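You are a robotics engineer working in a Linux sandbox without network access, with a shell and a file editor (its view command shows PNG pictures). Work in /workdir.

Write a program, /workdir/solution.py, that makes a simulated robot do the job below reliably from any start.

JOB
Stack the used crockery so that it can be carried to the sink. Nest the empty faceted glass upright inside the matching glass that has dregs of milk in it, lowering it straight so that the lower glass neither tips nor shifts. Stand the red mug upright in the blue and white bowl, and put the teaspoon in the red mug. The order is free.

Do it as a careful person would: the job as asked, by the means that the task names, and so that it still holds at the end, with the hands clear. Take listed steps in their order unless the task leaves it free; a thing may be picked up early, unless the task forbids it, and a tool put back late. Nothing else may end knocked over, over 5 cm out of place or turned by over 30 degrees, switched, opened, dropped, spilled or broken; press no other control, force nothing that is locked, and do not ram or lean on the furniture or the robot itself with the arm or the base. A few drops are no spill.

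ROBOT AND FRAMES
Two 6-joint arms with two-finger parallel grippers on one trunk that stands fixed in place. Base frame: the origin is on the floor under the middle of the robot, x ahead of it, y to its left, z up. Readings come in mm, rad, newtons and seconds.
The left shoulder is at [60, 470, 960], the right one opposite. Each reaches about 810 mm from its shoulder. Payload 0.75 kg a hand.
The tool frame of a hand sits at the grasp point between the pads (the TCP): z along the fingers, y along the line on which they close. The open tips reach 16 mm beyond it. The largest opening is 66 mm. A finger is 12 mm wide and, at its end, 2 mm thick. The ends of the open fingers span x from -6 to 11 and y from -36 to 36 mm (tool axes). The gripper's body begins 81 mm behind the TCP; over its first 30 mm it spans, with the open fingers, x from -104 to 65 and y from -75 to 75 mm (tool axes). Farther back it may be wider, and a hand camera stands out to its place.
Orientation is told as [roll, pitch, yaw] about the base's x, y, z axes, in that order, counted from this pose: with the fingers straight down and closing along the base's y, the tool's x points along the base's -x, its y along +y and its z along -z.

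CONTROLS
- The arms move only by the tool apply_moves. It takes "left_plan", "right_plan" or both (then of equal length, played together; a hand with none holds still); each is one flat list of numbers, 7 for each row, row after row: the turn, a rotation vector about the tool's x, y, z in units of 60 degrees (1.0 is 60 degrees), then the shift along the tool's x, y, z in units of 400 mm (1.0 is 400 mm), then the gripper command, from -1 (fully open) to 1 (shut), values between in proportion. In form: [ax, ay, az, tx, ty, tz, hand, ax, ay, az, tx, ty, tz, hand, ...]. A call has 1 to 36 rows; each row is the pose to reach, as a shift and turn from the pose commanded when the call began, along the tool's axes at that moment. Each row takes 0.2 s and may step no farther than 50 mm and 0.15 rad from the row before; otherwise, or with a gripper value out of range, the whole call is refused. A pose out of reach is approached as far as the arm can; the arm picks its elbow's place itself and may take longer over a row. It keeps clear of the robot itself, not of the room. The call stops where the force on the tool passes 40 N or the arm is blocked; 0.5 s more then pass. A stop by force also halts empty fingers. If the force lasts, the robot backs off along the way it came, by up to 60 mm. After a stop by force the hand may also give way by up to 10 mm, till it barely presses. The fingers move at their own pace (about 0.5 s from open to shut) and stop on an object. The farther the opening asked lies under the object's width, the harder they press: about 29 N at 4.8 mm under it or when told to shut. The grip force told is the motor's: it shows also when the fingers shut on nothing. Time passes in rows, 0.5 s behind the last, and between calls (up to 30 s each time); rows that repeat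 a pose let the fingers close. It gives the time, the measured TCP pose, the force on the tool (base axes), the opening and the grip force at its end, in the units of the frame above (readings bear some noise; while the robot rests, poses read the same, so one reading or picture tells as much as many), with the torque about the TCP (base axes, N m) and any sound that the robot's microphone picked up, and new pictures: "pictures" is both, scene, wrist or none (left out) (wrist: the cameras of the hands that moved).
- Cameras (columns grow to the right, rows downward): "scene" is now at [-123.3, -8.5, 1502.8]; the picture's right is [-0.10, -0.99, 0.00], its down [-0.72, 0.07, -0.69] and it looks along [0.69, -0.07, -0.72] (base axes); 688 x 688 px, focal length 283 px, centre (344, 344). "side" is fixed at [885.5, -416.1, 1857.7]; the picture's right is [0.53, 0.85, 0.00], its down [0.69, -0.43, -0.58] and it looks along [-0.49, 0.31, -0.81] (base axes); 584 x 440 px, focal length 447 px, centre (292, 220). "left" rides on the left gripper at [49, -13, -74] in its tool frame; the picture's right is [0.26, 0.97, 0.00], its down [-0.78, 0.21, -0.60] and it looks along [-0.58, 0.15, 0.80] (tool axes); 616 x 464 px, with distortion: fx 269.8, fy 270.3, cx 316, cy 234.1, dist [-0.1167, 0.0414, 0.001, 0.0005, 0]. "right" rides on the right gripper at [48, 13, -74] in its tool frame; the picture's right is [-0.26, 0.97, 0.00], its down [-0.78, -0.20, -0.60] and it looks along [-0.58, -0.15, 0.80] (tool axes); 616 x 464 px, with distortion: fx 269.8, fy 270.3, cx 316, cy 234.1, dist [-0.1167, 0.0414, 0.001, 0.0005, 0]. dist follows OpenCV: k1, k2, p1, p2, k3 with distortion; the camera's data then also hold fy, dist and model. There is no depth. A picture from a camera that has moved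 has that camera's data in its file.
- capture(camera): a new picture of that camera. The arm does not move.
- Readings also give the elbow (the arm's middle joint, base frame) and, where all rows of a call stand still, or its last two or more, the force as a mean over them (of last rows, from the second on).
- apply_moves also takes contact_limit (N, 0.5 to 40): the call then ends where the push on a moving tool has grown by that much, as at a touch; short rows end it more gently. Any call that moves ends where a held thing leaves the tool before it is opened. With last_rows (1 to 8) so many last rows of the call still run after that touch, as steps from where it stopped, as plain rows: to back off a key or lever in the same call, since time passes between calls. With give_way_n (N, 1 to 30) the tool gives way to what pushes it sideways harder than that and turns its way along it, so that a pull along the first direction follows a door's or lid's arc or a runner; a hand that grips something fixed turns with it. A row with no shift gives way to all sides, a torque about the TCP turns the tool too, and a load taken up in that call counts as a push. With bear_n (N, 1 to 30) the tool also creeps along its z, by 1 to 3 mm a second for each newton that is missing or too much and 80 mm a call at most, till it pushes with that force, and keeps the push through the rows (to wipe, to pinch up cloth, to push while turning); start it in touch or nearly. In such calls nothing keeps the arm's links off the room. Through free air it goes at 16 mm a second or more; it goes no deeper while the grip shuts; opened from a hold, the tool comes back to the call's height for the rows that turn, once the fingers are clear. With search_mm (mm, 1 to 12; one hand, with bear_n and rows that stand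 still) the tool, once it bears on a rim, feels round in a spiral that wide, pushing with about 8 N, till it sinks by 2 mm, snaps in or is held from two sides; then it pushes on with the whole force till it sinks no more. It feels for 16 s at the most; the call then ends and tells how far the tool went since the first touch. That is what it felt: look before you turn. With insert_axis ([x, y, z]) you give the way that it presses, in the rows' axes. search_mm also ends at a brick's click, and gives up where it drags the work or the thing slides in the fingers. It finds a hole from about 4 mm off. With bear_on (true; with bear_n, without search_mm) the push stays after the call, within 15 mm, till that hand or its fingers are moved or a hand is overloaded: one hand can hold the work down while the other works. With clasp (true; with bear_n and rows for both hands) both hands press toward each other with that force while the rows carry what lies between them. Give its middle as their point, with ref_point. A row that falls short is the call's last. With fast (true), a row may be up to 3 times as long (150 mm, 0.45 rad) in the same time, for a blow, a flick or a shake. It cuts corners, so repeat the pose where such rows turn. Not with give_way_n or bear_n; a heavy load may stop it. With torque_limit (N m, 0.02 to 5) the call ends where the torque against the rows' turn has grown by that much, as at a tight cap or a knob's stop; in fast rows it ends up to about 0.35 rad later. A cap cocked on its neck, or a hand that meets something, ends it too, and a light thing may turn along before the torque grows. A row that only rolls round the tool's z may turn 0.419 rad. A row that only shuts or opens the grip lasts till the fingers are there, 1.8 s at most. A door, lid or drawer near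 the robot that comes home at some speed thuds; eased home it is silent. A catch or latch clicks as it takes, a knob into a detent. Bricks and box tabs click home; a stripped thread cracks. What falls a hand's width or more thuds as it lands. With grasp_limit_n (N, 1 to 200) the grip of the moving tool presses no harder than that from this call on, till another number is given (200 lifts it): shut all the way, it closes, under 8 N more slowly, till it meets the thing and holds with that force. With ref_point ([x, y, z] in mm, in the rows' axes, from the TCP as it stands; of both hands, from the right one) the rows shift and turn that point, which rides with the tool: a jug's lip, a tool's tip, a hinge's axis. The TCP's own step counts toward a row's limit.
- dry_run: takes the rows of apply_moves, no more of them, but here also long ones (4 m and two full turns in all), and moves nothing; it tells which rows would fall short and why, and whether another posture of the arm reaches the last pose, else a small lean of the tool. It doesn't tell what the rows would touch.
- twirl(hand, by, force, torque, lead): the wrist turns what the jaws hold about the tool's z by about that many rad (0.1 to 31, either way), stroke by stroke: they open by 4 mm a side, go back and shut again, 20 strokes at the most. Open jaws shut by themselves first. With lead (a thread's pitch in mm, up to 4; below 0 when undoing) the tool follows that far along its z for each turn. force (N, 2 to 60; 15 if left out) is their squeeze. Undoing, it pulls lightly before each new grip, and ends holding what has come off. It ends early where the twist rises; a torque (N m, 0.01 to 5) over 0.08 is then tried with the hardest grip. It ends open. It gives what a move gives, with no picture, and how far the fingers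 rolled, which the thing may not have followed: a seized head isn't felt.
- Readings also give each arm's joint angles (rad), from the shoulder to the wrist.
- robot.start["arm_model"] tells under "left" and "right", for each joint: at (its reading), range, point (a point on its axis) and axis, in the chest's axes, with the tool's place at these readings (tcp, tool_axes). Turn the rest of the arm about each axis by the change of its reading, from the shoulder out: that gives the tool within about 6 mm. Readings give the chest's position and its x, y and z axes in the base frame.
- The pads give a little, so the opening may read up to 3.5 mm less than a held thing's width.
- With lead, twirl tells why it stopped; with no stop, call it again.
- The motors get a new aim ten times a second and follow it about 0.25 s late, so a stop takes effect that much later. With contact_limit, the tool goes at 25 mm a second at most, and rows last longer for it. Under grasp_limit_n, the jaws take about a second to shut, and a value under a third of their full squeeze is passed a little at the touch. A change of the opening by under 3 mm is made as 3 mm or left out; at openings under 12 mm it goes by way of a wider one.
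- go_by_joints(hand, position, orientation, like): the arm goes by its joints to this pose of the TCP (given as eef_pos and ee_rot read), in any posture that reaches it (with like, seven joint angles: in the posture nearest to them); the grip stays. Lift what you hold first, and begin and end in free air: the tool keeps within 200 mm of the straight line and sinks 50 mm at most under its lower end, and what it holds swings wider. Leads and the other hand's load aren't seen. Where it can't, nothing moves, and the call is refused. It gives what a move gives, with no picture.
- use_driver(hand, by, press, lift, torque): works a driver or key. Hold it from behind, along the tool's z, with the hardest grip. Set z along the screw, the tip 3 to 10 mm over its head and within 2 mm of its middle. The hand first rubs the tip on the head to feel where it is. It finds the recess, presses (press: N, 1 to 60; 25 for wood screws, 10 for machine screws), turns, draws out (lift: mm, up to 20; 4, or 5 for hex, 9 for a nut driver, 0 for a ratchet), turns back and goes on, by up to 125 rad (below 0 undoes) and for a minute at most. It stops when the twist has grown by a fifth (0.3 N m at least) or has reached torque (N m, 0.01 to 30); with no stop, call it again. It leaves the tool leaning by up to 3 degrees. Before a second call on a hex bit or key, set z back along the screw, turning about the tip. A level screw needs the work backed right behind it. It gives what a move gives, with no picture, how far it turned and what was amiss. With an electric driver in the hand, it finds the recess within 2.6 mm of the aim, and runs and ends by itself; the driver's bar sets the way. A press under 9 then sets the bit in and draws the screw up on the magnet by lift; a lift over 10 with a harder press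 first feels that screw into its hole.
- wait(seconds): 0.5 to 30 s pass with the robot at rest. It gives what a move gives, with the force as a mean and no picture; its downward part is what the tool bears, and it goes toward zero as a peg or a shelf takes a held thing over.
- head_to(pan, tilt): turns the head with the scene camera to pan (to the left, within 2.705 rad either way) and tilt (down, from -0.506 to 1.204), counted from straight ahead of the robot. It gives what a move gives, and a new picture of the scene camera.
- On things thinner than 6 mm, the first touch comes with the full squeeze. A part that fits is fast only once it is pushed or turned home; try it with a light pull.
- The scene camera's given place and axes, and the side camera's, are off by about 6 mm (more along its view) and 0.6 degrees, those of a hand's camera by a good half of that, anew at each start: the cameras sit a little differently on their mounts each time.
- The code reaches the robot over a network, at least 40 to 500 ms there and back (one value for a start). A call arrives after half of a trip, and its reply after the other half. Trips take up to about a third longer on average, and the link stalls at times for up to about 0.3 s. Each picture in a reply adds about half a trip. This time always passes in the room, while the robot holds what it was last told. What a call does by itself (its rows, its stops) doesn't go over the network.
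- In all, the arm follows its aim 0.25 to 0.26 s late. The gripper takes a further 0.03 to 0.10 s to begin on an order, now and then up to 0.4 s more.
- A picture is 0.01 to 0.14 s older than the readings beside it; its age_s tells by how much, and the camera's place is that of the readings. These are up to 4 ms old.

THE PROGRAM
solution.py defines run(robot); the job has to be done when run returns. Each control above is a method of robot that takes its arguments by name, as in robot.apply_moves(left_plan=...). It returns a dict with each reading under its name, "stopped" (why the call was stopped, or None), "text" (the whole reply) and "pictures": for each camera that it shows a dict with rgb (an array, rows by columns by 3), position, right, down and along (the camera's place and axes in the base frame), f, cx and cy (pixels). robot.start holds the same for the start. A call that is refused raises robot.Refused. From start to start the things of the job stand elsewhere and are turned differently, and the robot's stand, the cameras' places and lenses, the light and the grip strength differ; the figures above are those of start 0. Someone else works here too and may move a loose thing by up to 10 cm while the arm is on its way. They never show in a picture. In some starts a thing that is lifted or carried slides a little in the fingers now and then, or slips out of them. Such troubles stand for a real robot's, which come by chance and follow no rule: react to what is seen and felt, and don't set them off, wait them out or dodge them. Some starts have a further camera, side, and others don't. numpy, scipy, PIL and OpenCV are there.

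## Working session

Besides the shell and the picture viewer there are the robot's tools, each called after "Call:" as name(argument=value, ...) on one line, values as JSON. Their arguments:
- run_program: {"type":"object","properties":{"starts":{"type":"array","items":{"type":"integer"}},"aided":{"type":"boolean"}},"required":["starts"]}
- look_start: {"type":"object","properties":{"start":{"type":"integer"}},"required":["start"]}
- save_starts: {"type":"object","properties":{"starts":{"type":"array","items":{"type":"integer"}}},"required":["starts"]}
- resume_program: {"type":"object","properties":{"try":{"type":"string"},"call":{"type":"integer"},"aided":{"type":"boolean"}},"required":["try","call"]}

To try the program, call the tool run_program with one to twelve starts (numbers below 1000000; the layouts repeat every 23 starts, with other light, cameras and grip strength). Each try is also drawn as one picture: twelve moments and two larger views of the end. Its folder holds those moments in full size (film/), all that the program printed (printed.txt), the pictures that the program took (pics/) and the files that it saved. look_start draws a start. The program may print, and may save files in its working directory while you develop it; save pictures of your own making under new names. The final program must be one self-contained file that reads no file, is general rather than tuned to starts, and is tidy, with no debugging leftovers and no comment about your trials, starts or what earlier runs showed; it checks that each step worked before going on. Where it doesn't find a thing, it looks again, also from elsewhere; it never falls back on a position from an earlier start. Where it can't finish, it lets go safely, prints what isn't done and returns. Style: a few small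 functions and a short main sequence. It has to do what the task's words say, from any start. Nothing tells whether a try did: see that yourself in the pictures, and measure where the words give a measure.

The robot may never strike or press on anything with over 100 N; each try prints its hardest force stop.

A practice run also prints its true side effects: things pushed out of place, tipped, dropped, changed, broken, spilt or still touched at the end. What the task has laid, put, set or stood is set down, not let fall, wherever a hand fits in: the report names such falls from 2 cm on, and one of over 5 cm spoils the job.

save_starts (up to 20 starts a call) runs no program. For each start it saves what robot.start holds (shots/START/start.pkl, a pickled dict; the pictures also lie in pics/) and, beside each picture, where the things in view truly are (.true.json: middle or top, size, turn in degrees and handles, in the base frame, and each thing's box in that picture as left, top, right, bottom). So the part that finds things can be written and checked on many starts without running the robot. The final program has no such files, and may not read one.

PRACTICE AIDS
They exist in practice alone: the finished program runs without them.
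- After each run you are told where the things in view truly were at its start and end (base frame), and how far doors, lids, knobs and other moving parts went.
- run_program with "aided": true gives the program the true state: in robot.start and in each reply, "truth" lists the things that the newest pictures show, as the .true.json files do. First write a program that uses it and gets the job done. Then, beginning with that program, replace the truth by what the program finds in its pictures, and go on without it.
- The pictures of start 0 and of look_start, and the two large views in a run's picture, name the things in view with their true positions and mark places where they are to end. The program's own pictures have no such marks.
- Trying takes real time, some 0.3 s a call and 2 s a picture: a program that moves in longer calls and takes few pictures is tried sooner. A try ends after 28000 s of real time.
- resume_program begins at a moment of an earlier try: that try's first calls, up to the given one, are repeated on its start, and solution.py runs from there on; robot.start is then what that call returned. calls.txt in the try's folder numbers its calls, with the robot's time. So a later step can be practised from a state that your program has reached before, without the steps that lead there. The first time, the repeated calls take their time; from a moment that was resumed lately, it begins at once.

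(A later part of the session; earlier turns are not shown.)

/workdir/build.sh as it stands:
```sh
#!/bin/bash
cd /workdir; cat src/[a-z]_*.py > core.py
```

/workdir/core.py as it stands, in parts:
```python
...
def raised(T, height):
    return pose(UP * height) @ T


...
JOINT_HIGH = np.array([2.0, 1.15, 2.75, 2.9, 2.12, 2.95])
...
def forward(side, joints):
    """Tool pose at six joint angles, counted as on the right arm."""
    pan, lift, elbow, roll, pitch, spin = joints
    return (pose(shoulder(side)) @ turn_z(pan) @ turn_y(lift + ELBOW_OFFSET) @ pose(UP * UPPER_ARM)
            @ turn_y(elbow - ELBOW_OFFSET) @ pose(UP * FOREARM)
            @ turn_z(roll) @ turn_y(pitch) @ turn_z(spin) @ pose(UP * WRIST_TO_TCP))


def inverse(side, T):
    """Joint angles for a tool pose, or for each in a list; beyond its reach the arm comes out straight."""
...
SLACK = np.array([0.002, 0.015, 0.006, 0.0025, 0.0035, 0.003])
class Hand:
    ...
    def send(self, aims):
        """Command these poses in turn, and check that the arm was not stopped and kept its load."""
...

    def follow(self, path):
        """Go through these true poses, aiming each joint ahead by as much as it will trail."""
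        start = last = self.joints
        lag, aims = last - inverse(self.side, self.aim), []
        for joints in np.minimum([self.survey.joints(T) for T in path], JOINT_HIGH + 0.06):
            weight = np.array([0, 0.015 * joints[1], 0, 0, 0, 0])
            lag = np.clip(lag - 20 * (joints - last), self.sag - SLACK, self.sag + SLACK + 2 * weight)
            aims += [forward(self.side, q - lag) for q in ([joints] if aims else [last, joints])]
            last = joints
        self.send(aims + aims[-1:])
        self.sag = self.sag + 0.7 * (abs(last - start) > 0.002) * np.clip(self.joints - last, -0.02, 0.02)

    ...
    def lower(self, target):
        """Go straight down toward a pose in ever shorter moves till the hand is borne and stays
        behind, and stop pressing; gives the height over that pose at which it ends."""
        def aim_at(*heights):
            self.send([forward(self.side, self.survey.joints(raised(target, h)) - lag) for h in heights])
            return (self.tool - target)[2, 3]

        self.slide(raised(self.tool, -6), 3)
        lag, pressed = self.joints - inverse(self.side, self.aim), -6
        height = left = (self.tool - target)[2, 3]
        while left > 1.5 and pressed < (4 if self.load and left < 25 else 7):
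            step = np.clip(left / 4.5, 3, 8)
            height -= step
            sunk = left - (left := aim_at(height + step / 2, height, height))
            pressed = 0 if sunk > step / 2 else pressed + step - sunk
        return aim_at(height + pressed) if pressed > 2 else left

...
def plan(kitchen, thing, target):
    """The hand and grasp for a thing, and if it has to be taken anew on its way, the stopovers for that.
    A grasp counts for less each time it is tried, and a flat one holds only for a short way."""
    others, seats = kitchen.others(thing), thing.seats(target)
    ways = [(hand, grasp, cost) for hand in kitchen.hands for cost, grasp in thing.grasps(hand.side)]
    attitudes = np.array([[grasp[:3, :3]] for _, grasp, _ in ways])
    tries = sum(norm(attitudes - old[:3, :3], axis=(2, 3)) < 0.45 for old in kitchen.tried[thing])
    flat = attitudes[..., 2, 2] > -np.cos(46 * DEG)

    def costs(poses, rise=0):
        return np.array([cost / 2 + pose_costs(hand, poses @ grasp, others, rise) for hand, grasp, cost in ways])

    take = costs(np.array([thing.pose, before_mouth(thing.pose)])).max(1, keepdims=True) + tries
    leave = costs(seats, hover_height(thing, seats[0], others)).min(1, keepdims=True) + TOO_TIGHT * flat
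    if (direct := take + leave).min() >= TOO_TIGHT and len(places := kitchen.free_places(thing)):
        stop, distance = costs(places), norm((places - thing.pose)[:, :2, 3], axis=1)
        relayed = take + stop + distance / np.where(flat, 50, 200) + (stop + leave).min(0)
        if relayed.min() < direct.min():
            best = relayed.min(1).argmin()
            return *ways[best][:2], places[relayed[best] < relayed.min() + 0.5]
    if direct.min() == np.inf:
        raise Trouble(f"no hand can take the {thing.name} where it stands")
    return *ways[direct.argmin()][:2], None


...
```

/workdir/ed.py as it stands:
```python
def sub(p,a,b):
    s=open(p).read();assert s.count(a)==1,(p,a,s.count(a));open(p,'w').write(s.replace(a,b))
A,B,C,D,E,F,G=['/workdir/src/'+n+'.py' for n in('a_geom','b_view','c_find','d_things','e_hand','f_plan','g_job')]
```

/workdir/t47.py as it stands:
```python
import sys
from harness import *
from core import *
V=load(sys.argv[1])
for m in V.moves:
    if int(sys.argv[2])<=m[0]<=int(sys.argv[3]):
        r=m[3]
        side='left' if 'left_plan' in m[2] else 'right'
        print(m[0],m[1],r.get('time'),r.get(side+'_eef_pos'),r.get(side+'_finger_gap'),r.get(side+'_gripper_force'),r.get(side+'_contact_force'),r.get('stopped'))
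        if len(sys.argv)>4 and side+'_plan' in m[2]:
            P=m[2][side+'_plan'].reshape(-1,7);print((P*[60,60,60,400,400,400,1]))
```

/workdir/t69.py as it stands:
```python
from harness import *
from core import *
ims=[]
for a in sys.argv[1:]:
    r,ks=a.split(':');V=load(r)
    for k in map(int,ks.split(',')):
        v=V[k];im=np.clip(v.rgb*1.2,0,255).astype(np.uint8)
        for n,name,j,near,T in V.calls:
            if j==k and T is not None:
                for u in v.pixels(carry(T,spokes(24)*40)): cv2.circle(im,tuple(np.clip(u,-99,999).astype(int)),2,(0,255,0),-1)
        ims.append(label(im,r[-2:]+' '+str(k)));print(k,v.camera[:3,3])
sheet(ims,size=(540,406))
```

View /workdir/runs/022_start91/film.png

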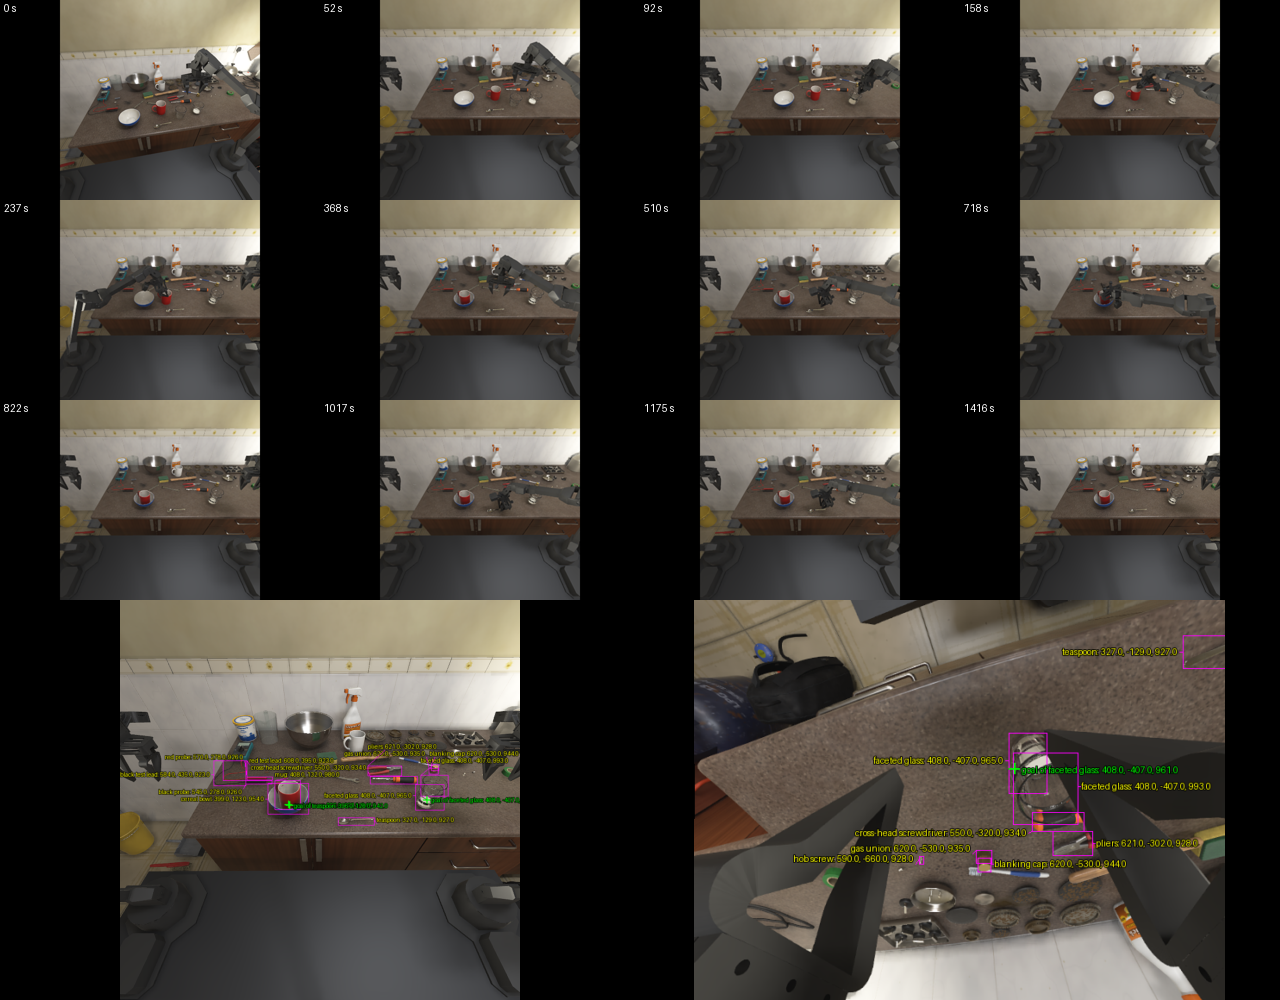

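```bash
cd /workdir && python t47.py 022_start100 108 112 x | cut -c1-160 | head -60; python t47.py 022_start102 93 99; cat t62.py
```

```text
108 apply_moves 204.4 [375.0, -35.5, 1004.8] 6.8 32.9 [5.1, -6.1, 4.1] None
[[-0. -0.  0.  0.  0.  0.  1.]
 [-0. -0.  0.  0.  0.  0.  1.]
 [-0. -0.  0.  0.  0.  0.  1.]]
109 apply_moves 206.6 [374.4, -33.9, 1017.3] 6.8 33.2 [-7.1, 10.5, -12.2] None
[[  0.6   0.5  -0.2   2.9  -1.4  -5.2   1. ]
 [  0.6   0.5  -0.2   4.1  -1.3  -7.4   1. ]
 [  0.6   0.8  -0.1   6.7  -0.9 -12.5   1. ]
 [  0.7   1.   -0.1   8.7  -0.7 -16.8   1. ]
 [  0.7   1.1  -0.   10.4  -0.4 -20.1   1. ]
 [  0.7   1.1  -0.   11.6  -0.3 -22.4   1. ]
 [  0.7   1.   -0.   12.4  -0.3 -23.7   1. ]
 [  0.7   1.   -0.   12.4  -0.3 -23.7   1. ]]
110 capture None None None None None None
111 apply_moves 213.9 [373.3, 219.5, 1119.0] 0.0 26.2 [1.1, -0.3, 0.9] stopped in row 28 (left hand): the held thing left the tool; the commanded pose is now th
[[  -0.2   -1.3   -0.3   -5.7   -0.9   11.     1. ]
 [  -0.2   -1.3   -0.2   -1.    -0.5    2.9    1. ]
 [  -0.2   -1.3   -0.2   -1.    -0.5    2.9    1. ]
 [  -0.2    0.     0.1   -7.7   -4.2  -15.     1. ]
 [  -0.4   -0.1    0.2  -18.4   -7.9  -20.4    1. ]
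 [  -0.6   -0.2    0.4  -29.1  -11.7  -25.9    1. ]
 [  -0.7   -0.3    0.5  -39.8  -15.5  -31.4    1. ]
 [  -0.9   -0.3    0.6  -50.5  -19.3  -37.     1. ]
 [  -1.1   -0.4    0.8  -61.1  -23.1  -42.6    1. ]
 [  -1.3   -0.5    0.9  -71.7  -26.9  -48.2    1. ]
 [  -1.5   -0.6    1.   -82.3  -30.6  -53.9    1. ]
 [  -1.6   -0.6    1.2  -92.8  -34.4  -59.6    1. ]
 [  -1.8   -0.7    1.3 -103.4  -38.2  -65.4    1. ]
 [  -2.2   -1.1    1.5 -115.   -41.1  -71.2    1. ]
 [  -1.8   -0.7    1.6  -99.2  -41.7  -95.7    1. ]
 [  -1.8   -0.7    1.7  -87.1  -40.5 -117.4    1. ]
 [  -2.7   -2.4    1.2  -79.6  -42.2 -123.     1. ]
 [  -2.7   -2.4    1.3  -73.2  -41.9 -133.7    1. ]
 [  -2.6   -1.2    2.   -82.2  -40.9 -152.8    1. ]
 [  -2.8   -1.3    2.2  -92.6  -44.6 -158.5    1. ]
 [  -2.9   -1.3    2.3 -102.9  -48.3 -164.3    1. ]
 [  -3.1   -1.4    2.4 -113.2  -52.1 -170.1    1. ]
 [  -3.3   -1.5    2.6 -123.5  -55.8 -176.     1. ]
 [  -3.4   -1.5    2.7 -133.8  -59.5 -181.9    1. ]
 [  -3.6   -1.6    2.8 -144.1  -63.3 -187.8    1. ]
 [  -3.7   -1.6    2.9 -154.3  -67.  -193.7    1. ]
 [  -3.9   -1.7    3.  -164.5  -70.8 -199.7    1. ]
 [  -4.    -1.7    3.1 -174.7  -74.6 -205.6    1. ]
 [  -4.1   -1.7    3.2 -184.9  -78.3 -211.6    1. ]
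 [  -4.3   -1.8    3.3 -195.   -82.1 -217.7    1. ]
 [  -4.4   -1.8    3.4 -205.1  -85.9 -223.7    1. ]
 [  -4.5   -1.9    3.4 -215.3  -89.7 -229.8    1. ]
 [  -4.5   -1.9    3.4 -215.3  -89.7 -229.8    1. ]]
112 apply_moves 215.3 [373.3, 219.6, 1118.9] 27.9 0.1 [1.2, -0.3, 1.1] None
[[ 0.  -0.  -0.  -0.   0.   0.   0.2]
 [ 0.  -0.  -0.  -0.   0.   0.   0.2]
 [ 0.  -0.  -0.  -0.   0.   0.   0.2]]
93 apply_moves 202.9 [469.2, 74.4, 1008.6] 6.0 32.9 [17.8, -21.3, 6.1] None
94 apply_moves 205.5 [467.8, 75.0, 1014.6] 6.0 32.6 [-18.3, 22.3, -12.2] None
95 capture None None None None None None
96 apply_moves 214.2 [335.5, 373.9, 1119.4] 4.8 32.3 [12.2, -8.9, 5.8] None
97 capture None None None None None None
98 apply_moves 216.8 [334.0, 375.7, 1121.3] 0.0 26.1 [-2.7, 0.8, -3.6] stopped in row 1 (left hand): the held thing left the tool; the commanded pose is now the measured one
99 apply_moves 218.6 [334.1, 375.8, 1121.5] 28.0 0.1 [-0.4, -0.3, -1.5] None
import glob,re
from harness import *
from core import *
# every loaded move that ended in a loss
for run in [r.split('/')[1] for a in sys.argv[1:] for r in sorted(glob.glob(f'runs/{a}*/log.pkl'))]:
    D=pickle.load(open(f'runs/{run}/log.pkl','rb'));M=D['moves']
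    for i,(n,name,k,r) in enumerate(M):
        if r.get('stopped') and 'left the tool' in r['stopped']:
            side='left' if 'left_plan' in k else 'right'
            held=[c for c in D['calls'] if c[0]=='held' and D['views'][c[2]]['call']<=n]
            j=max(j for j in range(i) if M[j][1]=='apply_moves');p=M[j][3]
            c=held[-1];v=D['views'][c[2]];T=c[4] if c[4] is not None else c[3];g=inv(T)@v['tool']
            row=int(re.search(r'row (\d+)',r['stopped']).group(1))
            d=np.array(r[side+'_eef_pos'])-p[side+'_eef_pos']
            print(run,n,c[1],'row',row,'of',len(k[side+'_plan'])//7,'moved',d,'gap',p[side+'_finger_gap'],r[side+'_finger_gap'],'F',p[side+'_gripper_force'],r[side+'_gripper_force'],'tilt',round(np.arcsin(g[2,0])/DEG),'tipdepth',carry(g,(3.5,0,16))[2].round(),'thud' if 'thud' in str(r) else '')
```

```bash
cd /workdir && python t69.py 022_start100:28,29,30 022_start102:21,22,23
```

```text
28 [ 392.   -44.3 1108.8]
29 [ 310.   318.8 1249.5]
30 [ 375.1  235.7 1195.4]
21 [ 493.    85.9 1098.9]
22 [ 336.3  396.4 1200.8]
23 [ 284.6  361.1 1259.3]
```

View /workdir/v/a.png

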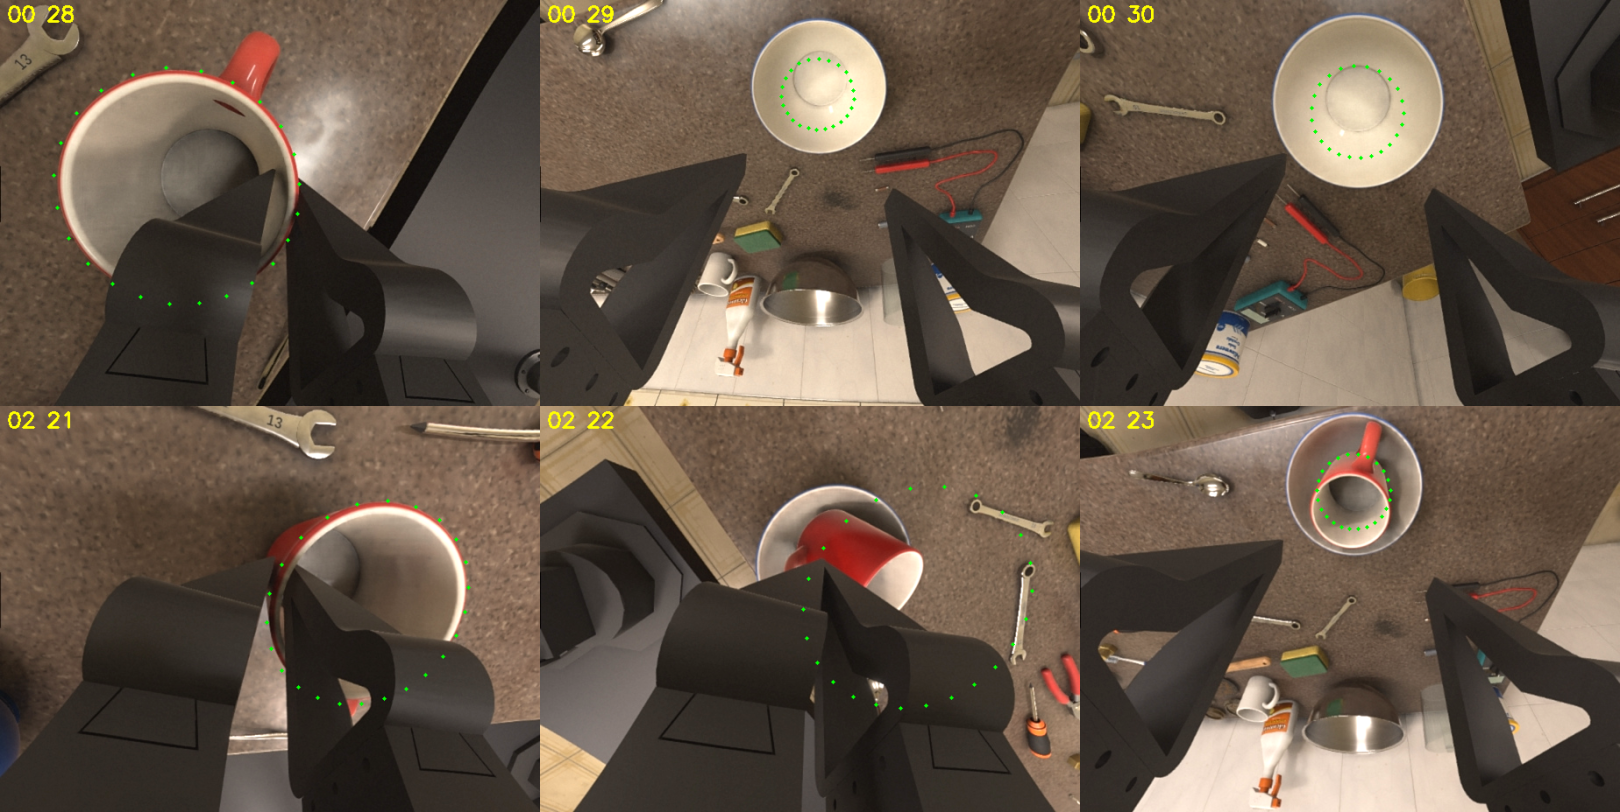

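```bash
cd /workdir && python t62.py 01 02 2>&1 | cut -c1-170
```

```text
Traceback (most recent call last):
  File "/workdir/t62.py", line 6, in <module>
    D=pickle.load(open(f'runs/{run}/log.pkl','rb'));M=D['moves']
                                                      ~^^^^^^^^^
KeyError: 'moves'
```

```bash
cd /workdir && python t62.py 016 017 018 019 02 2>&1 | cut -c1-170
```

```text
016_start1 43 empty glass row 15 of 22 moved [  31.4 -115.2  118.1] gap 3.7 0.0 F 21.2 16.8 tilt 10 tipdepth -21.0 
016_start1 391 teaspoon row 14 of 36 moved [ 11.2  34.6 109.9] gap 8.1 0.0 F 21.3 16.1 tilt -10 tipdepth -1.0 
016_start1 424 teaspoon row 7 of 14 moved [  2.1  -3.8 100.1] gap 4.8 0.0 F 20.9 14.8 tilt 25 tipdepth 0.0 
016_start15 92 empty glass row 11 of 21 moved [ 30.9 -39.6  85.5] gap 5.1 0.0 F 32.1 24.5 tilt 28 tipdepth -16.0 
016_start65 104 red mug row 9 of 29 moved [-3.4 51.1 54.1] gap 6.8 0.0 F 33.6 25.4 tilt 37 tipdepth -17.0 
016_start69 252 teaspoon row 21 of 36 moved [-54.5 131.1 159.6] gap 8.2 0.0 F 30.7 24.0 tilt -40 tipdepth 3.0 thud
017_start69 104 red mug row 11 of 29 moved [-18.3  56.4  68.8] gap 6.7 0.0 F 31.0 24.4 tilt 47 tipdepth -10.0 
017_start81 213 teaspoon row 7 of 34 moved [ 4.8  8.9 62.7] gap 7.0 0.0 F 24.3 19.1 tilt -35 tipdepth 2.0 
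017_start83 92 red mug row 8 of 22 moved [-1.  30.6 66.2] gap 6.9 0.0 F 23.8 18.8 tilt 27 tipdepth -22.0 
017_start87 155 teaspoon row 8 of 34 moved [22.3 43.9 49. ] gap 6.9 0.0 F 32.8 25.4 tilt -30 tipdepth 3.0 
018_start91 352 teaspoon row 6 of 33 moved [ 5.3  3.1 64.3] gap 7.0 0.0 F 25.0 18.9 tilt -35 tipdepth 2.0 
018_start92 101 red mug row 5 of 36 moved [-2.9  3.5 35.9] gap 5.0 0.0 F 20.7 16.4 tilt 63 tipdepth 0.0 
018_start92 142 red mug row 36 of 36 moved [-70.5 267.  107.4] gap 3.6 0.0 F 20.9 16.1 tilt 52 tipdepth 3.0 
018_start92 172 red mug row 6 of 9 moved [  0.7   0.1 102.9] gap 4.3 0.0 F 20.8 16.5 tilt 10 tipdepth -27.0 
018_start93 92 red mug row 11 of 23 moved [-29.4  49.2  84.5] gap 3.7 0.0 F 21.1 16.5 tilt 1 tipdepth -26.0 
018_start95 93 red mug row 6 of 27 moved [-3.6 33.1 37. ] gap 6.6 0.0 F 20.0 15.9 tilt 29 tipdepth -19.0 
018_start96 93 red mug row 10 of 26 moved [ 4.8 92.6 46.4] gap 7.2 0.0 F 28.1 22.1 tilt 27 tipdepth -23.0 
018_start96 122 red mug row 14 of 26 moved [ 2.  93.4 96.1] gap 5.8 0.0 F 28.4 22.3 tilt 18 tipdepth -24.0 
020_start1 185 empty glass row 15 of 34 moved [ 13.8 -45.8  98.8] gap 3.0 0.0 F 21.1 16.4 tilt 38 tipdepth -0.0 
021_start1 48 empty glass row 29 of 36 moved [-54.1  -5.7  21.5] gap 5.5 0.0 F 21.1 16.7 tilt 38 tipdepth -18.0 
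022_start1 146 teaspoon row 7 of 36 moved [ 3.8 12.1 56.4] gap 7.0 0.0 F 20.9 16.5 tilt -20 tipdepth -0.0 
022_start100 111 red mug row 28 of 33 moved [ -1.1 253.4 101.7] gap 6.8 0.0 F 33.2 26.2 tilt 28 tipdepth -24.0 thud
022_start102 98 red mug row 1 of 8 moved [-1.5  1.8  1.9] gap 4.8 0.0 F 32.3 26.1 tilt 17 tipdepth -29.0 
022_start15 231 teaspoon row 1 of 5 moved [0.  0.  0.5] gap 6.5 0.0 F 0.1 21.6 tilt 5 tipdepth 4.0 
022_start7 131 red mug row 14 of 36 moved [-39.7  59.7  34.1] gap 5.8 0.0 F 33.2 25.0 tilt 49 tipdepth -8.0 
022_start7 260 teaspoon row 13 of 36 moved [ 10.8 120.8  54. ] gap 7.0 0.0 F 33.9 24.4 tilt -40 tipdepth 4.0 
022_start7 296 teaspoon row 10 of 31 moved [-11.8  54.8  83.9] gap 6.8 0.0 F 32.6 26.4 tilt -20 tipdepth 3.0 
```

```bash
cd /workdir && cat > p8.py <<'E'
from ed import *
sub(E,'''    def follow(self, path):
        """Go through these true poses, aiming each joint ahead by as much as it will trail."""
        start = last = self.joints
        lag, aims = last - inverse(self.side, self.aim), []
        for joints in np.minimum([self.survey.joints(T) for T in path], JOINT_HIGH + 0.06):
            weight = np.array([0, 0.015 * joints[1], 0, 0, 0, 0])
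            lag = np.clip(lag - 20 * (joints - last), self.sag - SLACK, self.sag + SLACK + 2 * weight)
''','''    def trailing(self, lag, start, end):
        """How far the joints trail their aim after going from start to end, given how far they did before."""
        weight = np.array([0, 0.03 * end[1], 0, 0, 0, 0])
        return np.clip(lag - 20 * (end - start), self.sag - SLACK, self.sag + SLACK + weight)

    def follow(self, path):
        """Go through these true poses, aiming each joint ahead by as much as it will trail."""
        start = last = self.joints
        lag, aims = last - inverse(self.side, self.aim), []
        for joints in np.minimum([self.survey.joints(T) for T in path], JOINT_HIGH + 0.06):
            lag = self.trailing(lag, last, joints)
''')
sub(E,'''        def aim_at(*heights):
            self.send([forward(self.side, self.survey.joints(raised(target, h)) - lag) for h in heights])
            return (self.tool - target)[2, 3]
''','''        def joints_at(height):
            return self.survey.joints(raised(target, height))

        def aim_at(*heights):
            self.send([forward(self.side, joints_at(height) - lag) for height in heights])
            return (self.tool - target)[2, 3]
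''')
sub(E,'''            height -= step
''','''            lag = self.trailing(lag, joints_at(height), joints_at(height - step))
            height -= step
''')
sub(F,"max(1, keepdims=True) + tries","max(1, keepdims=True) + tries ** 2")
E
python p8.py && ./build.sh; grep -n "capture\|head_to" runs/022_start91/calls.txt | sed -n 30,48p
```

```text
122:122 228.2 s capture
124:124 234.0 s capture
126:126 236.7 s capture
139:139 253.8 s capture
141:141 260.1 s capture
143:143 263.2 s capture
166:166 296.8 s capture
168:168 299.2 s capture
170:170 303.8 s capture
172:172 309.0 s capture
174:174 314.4 s capture
176:176 316.6 s capture
179:179 326.3 s capture
181:181 334.4 s capture
183:183 340.5 s capture
186:186 354.8 s capture
188:188 358.8 s capture
190:190 363.9 s capture
192:192 368.4 s capture
```

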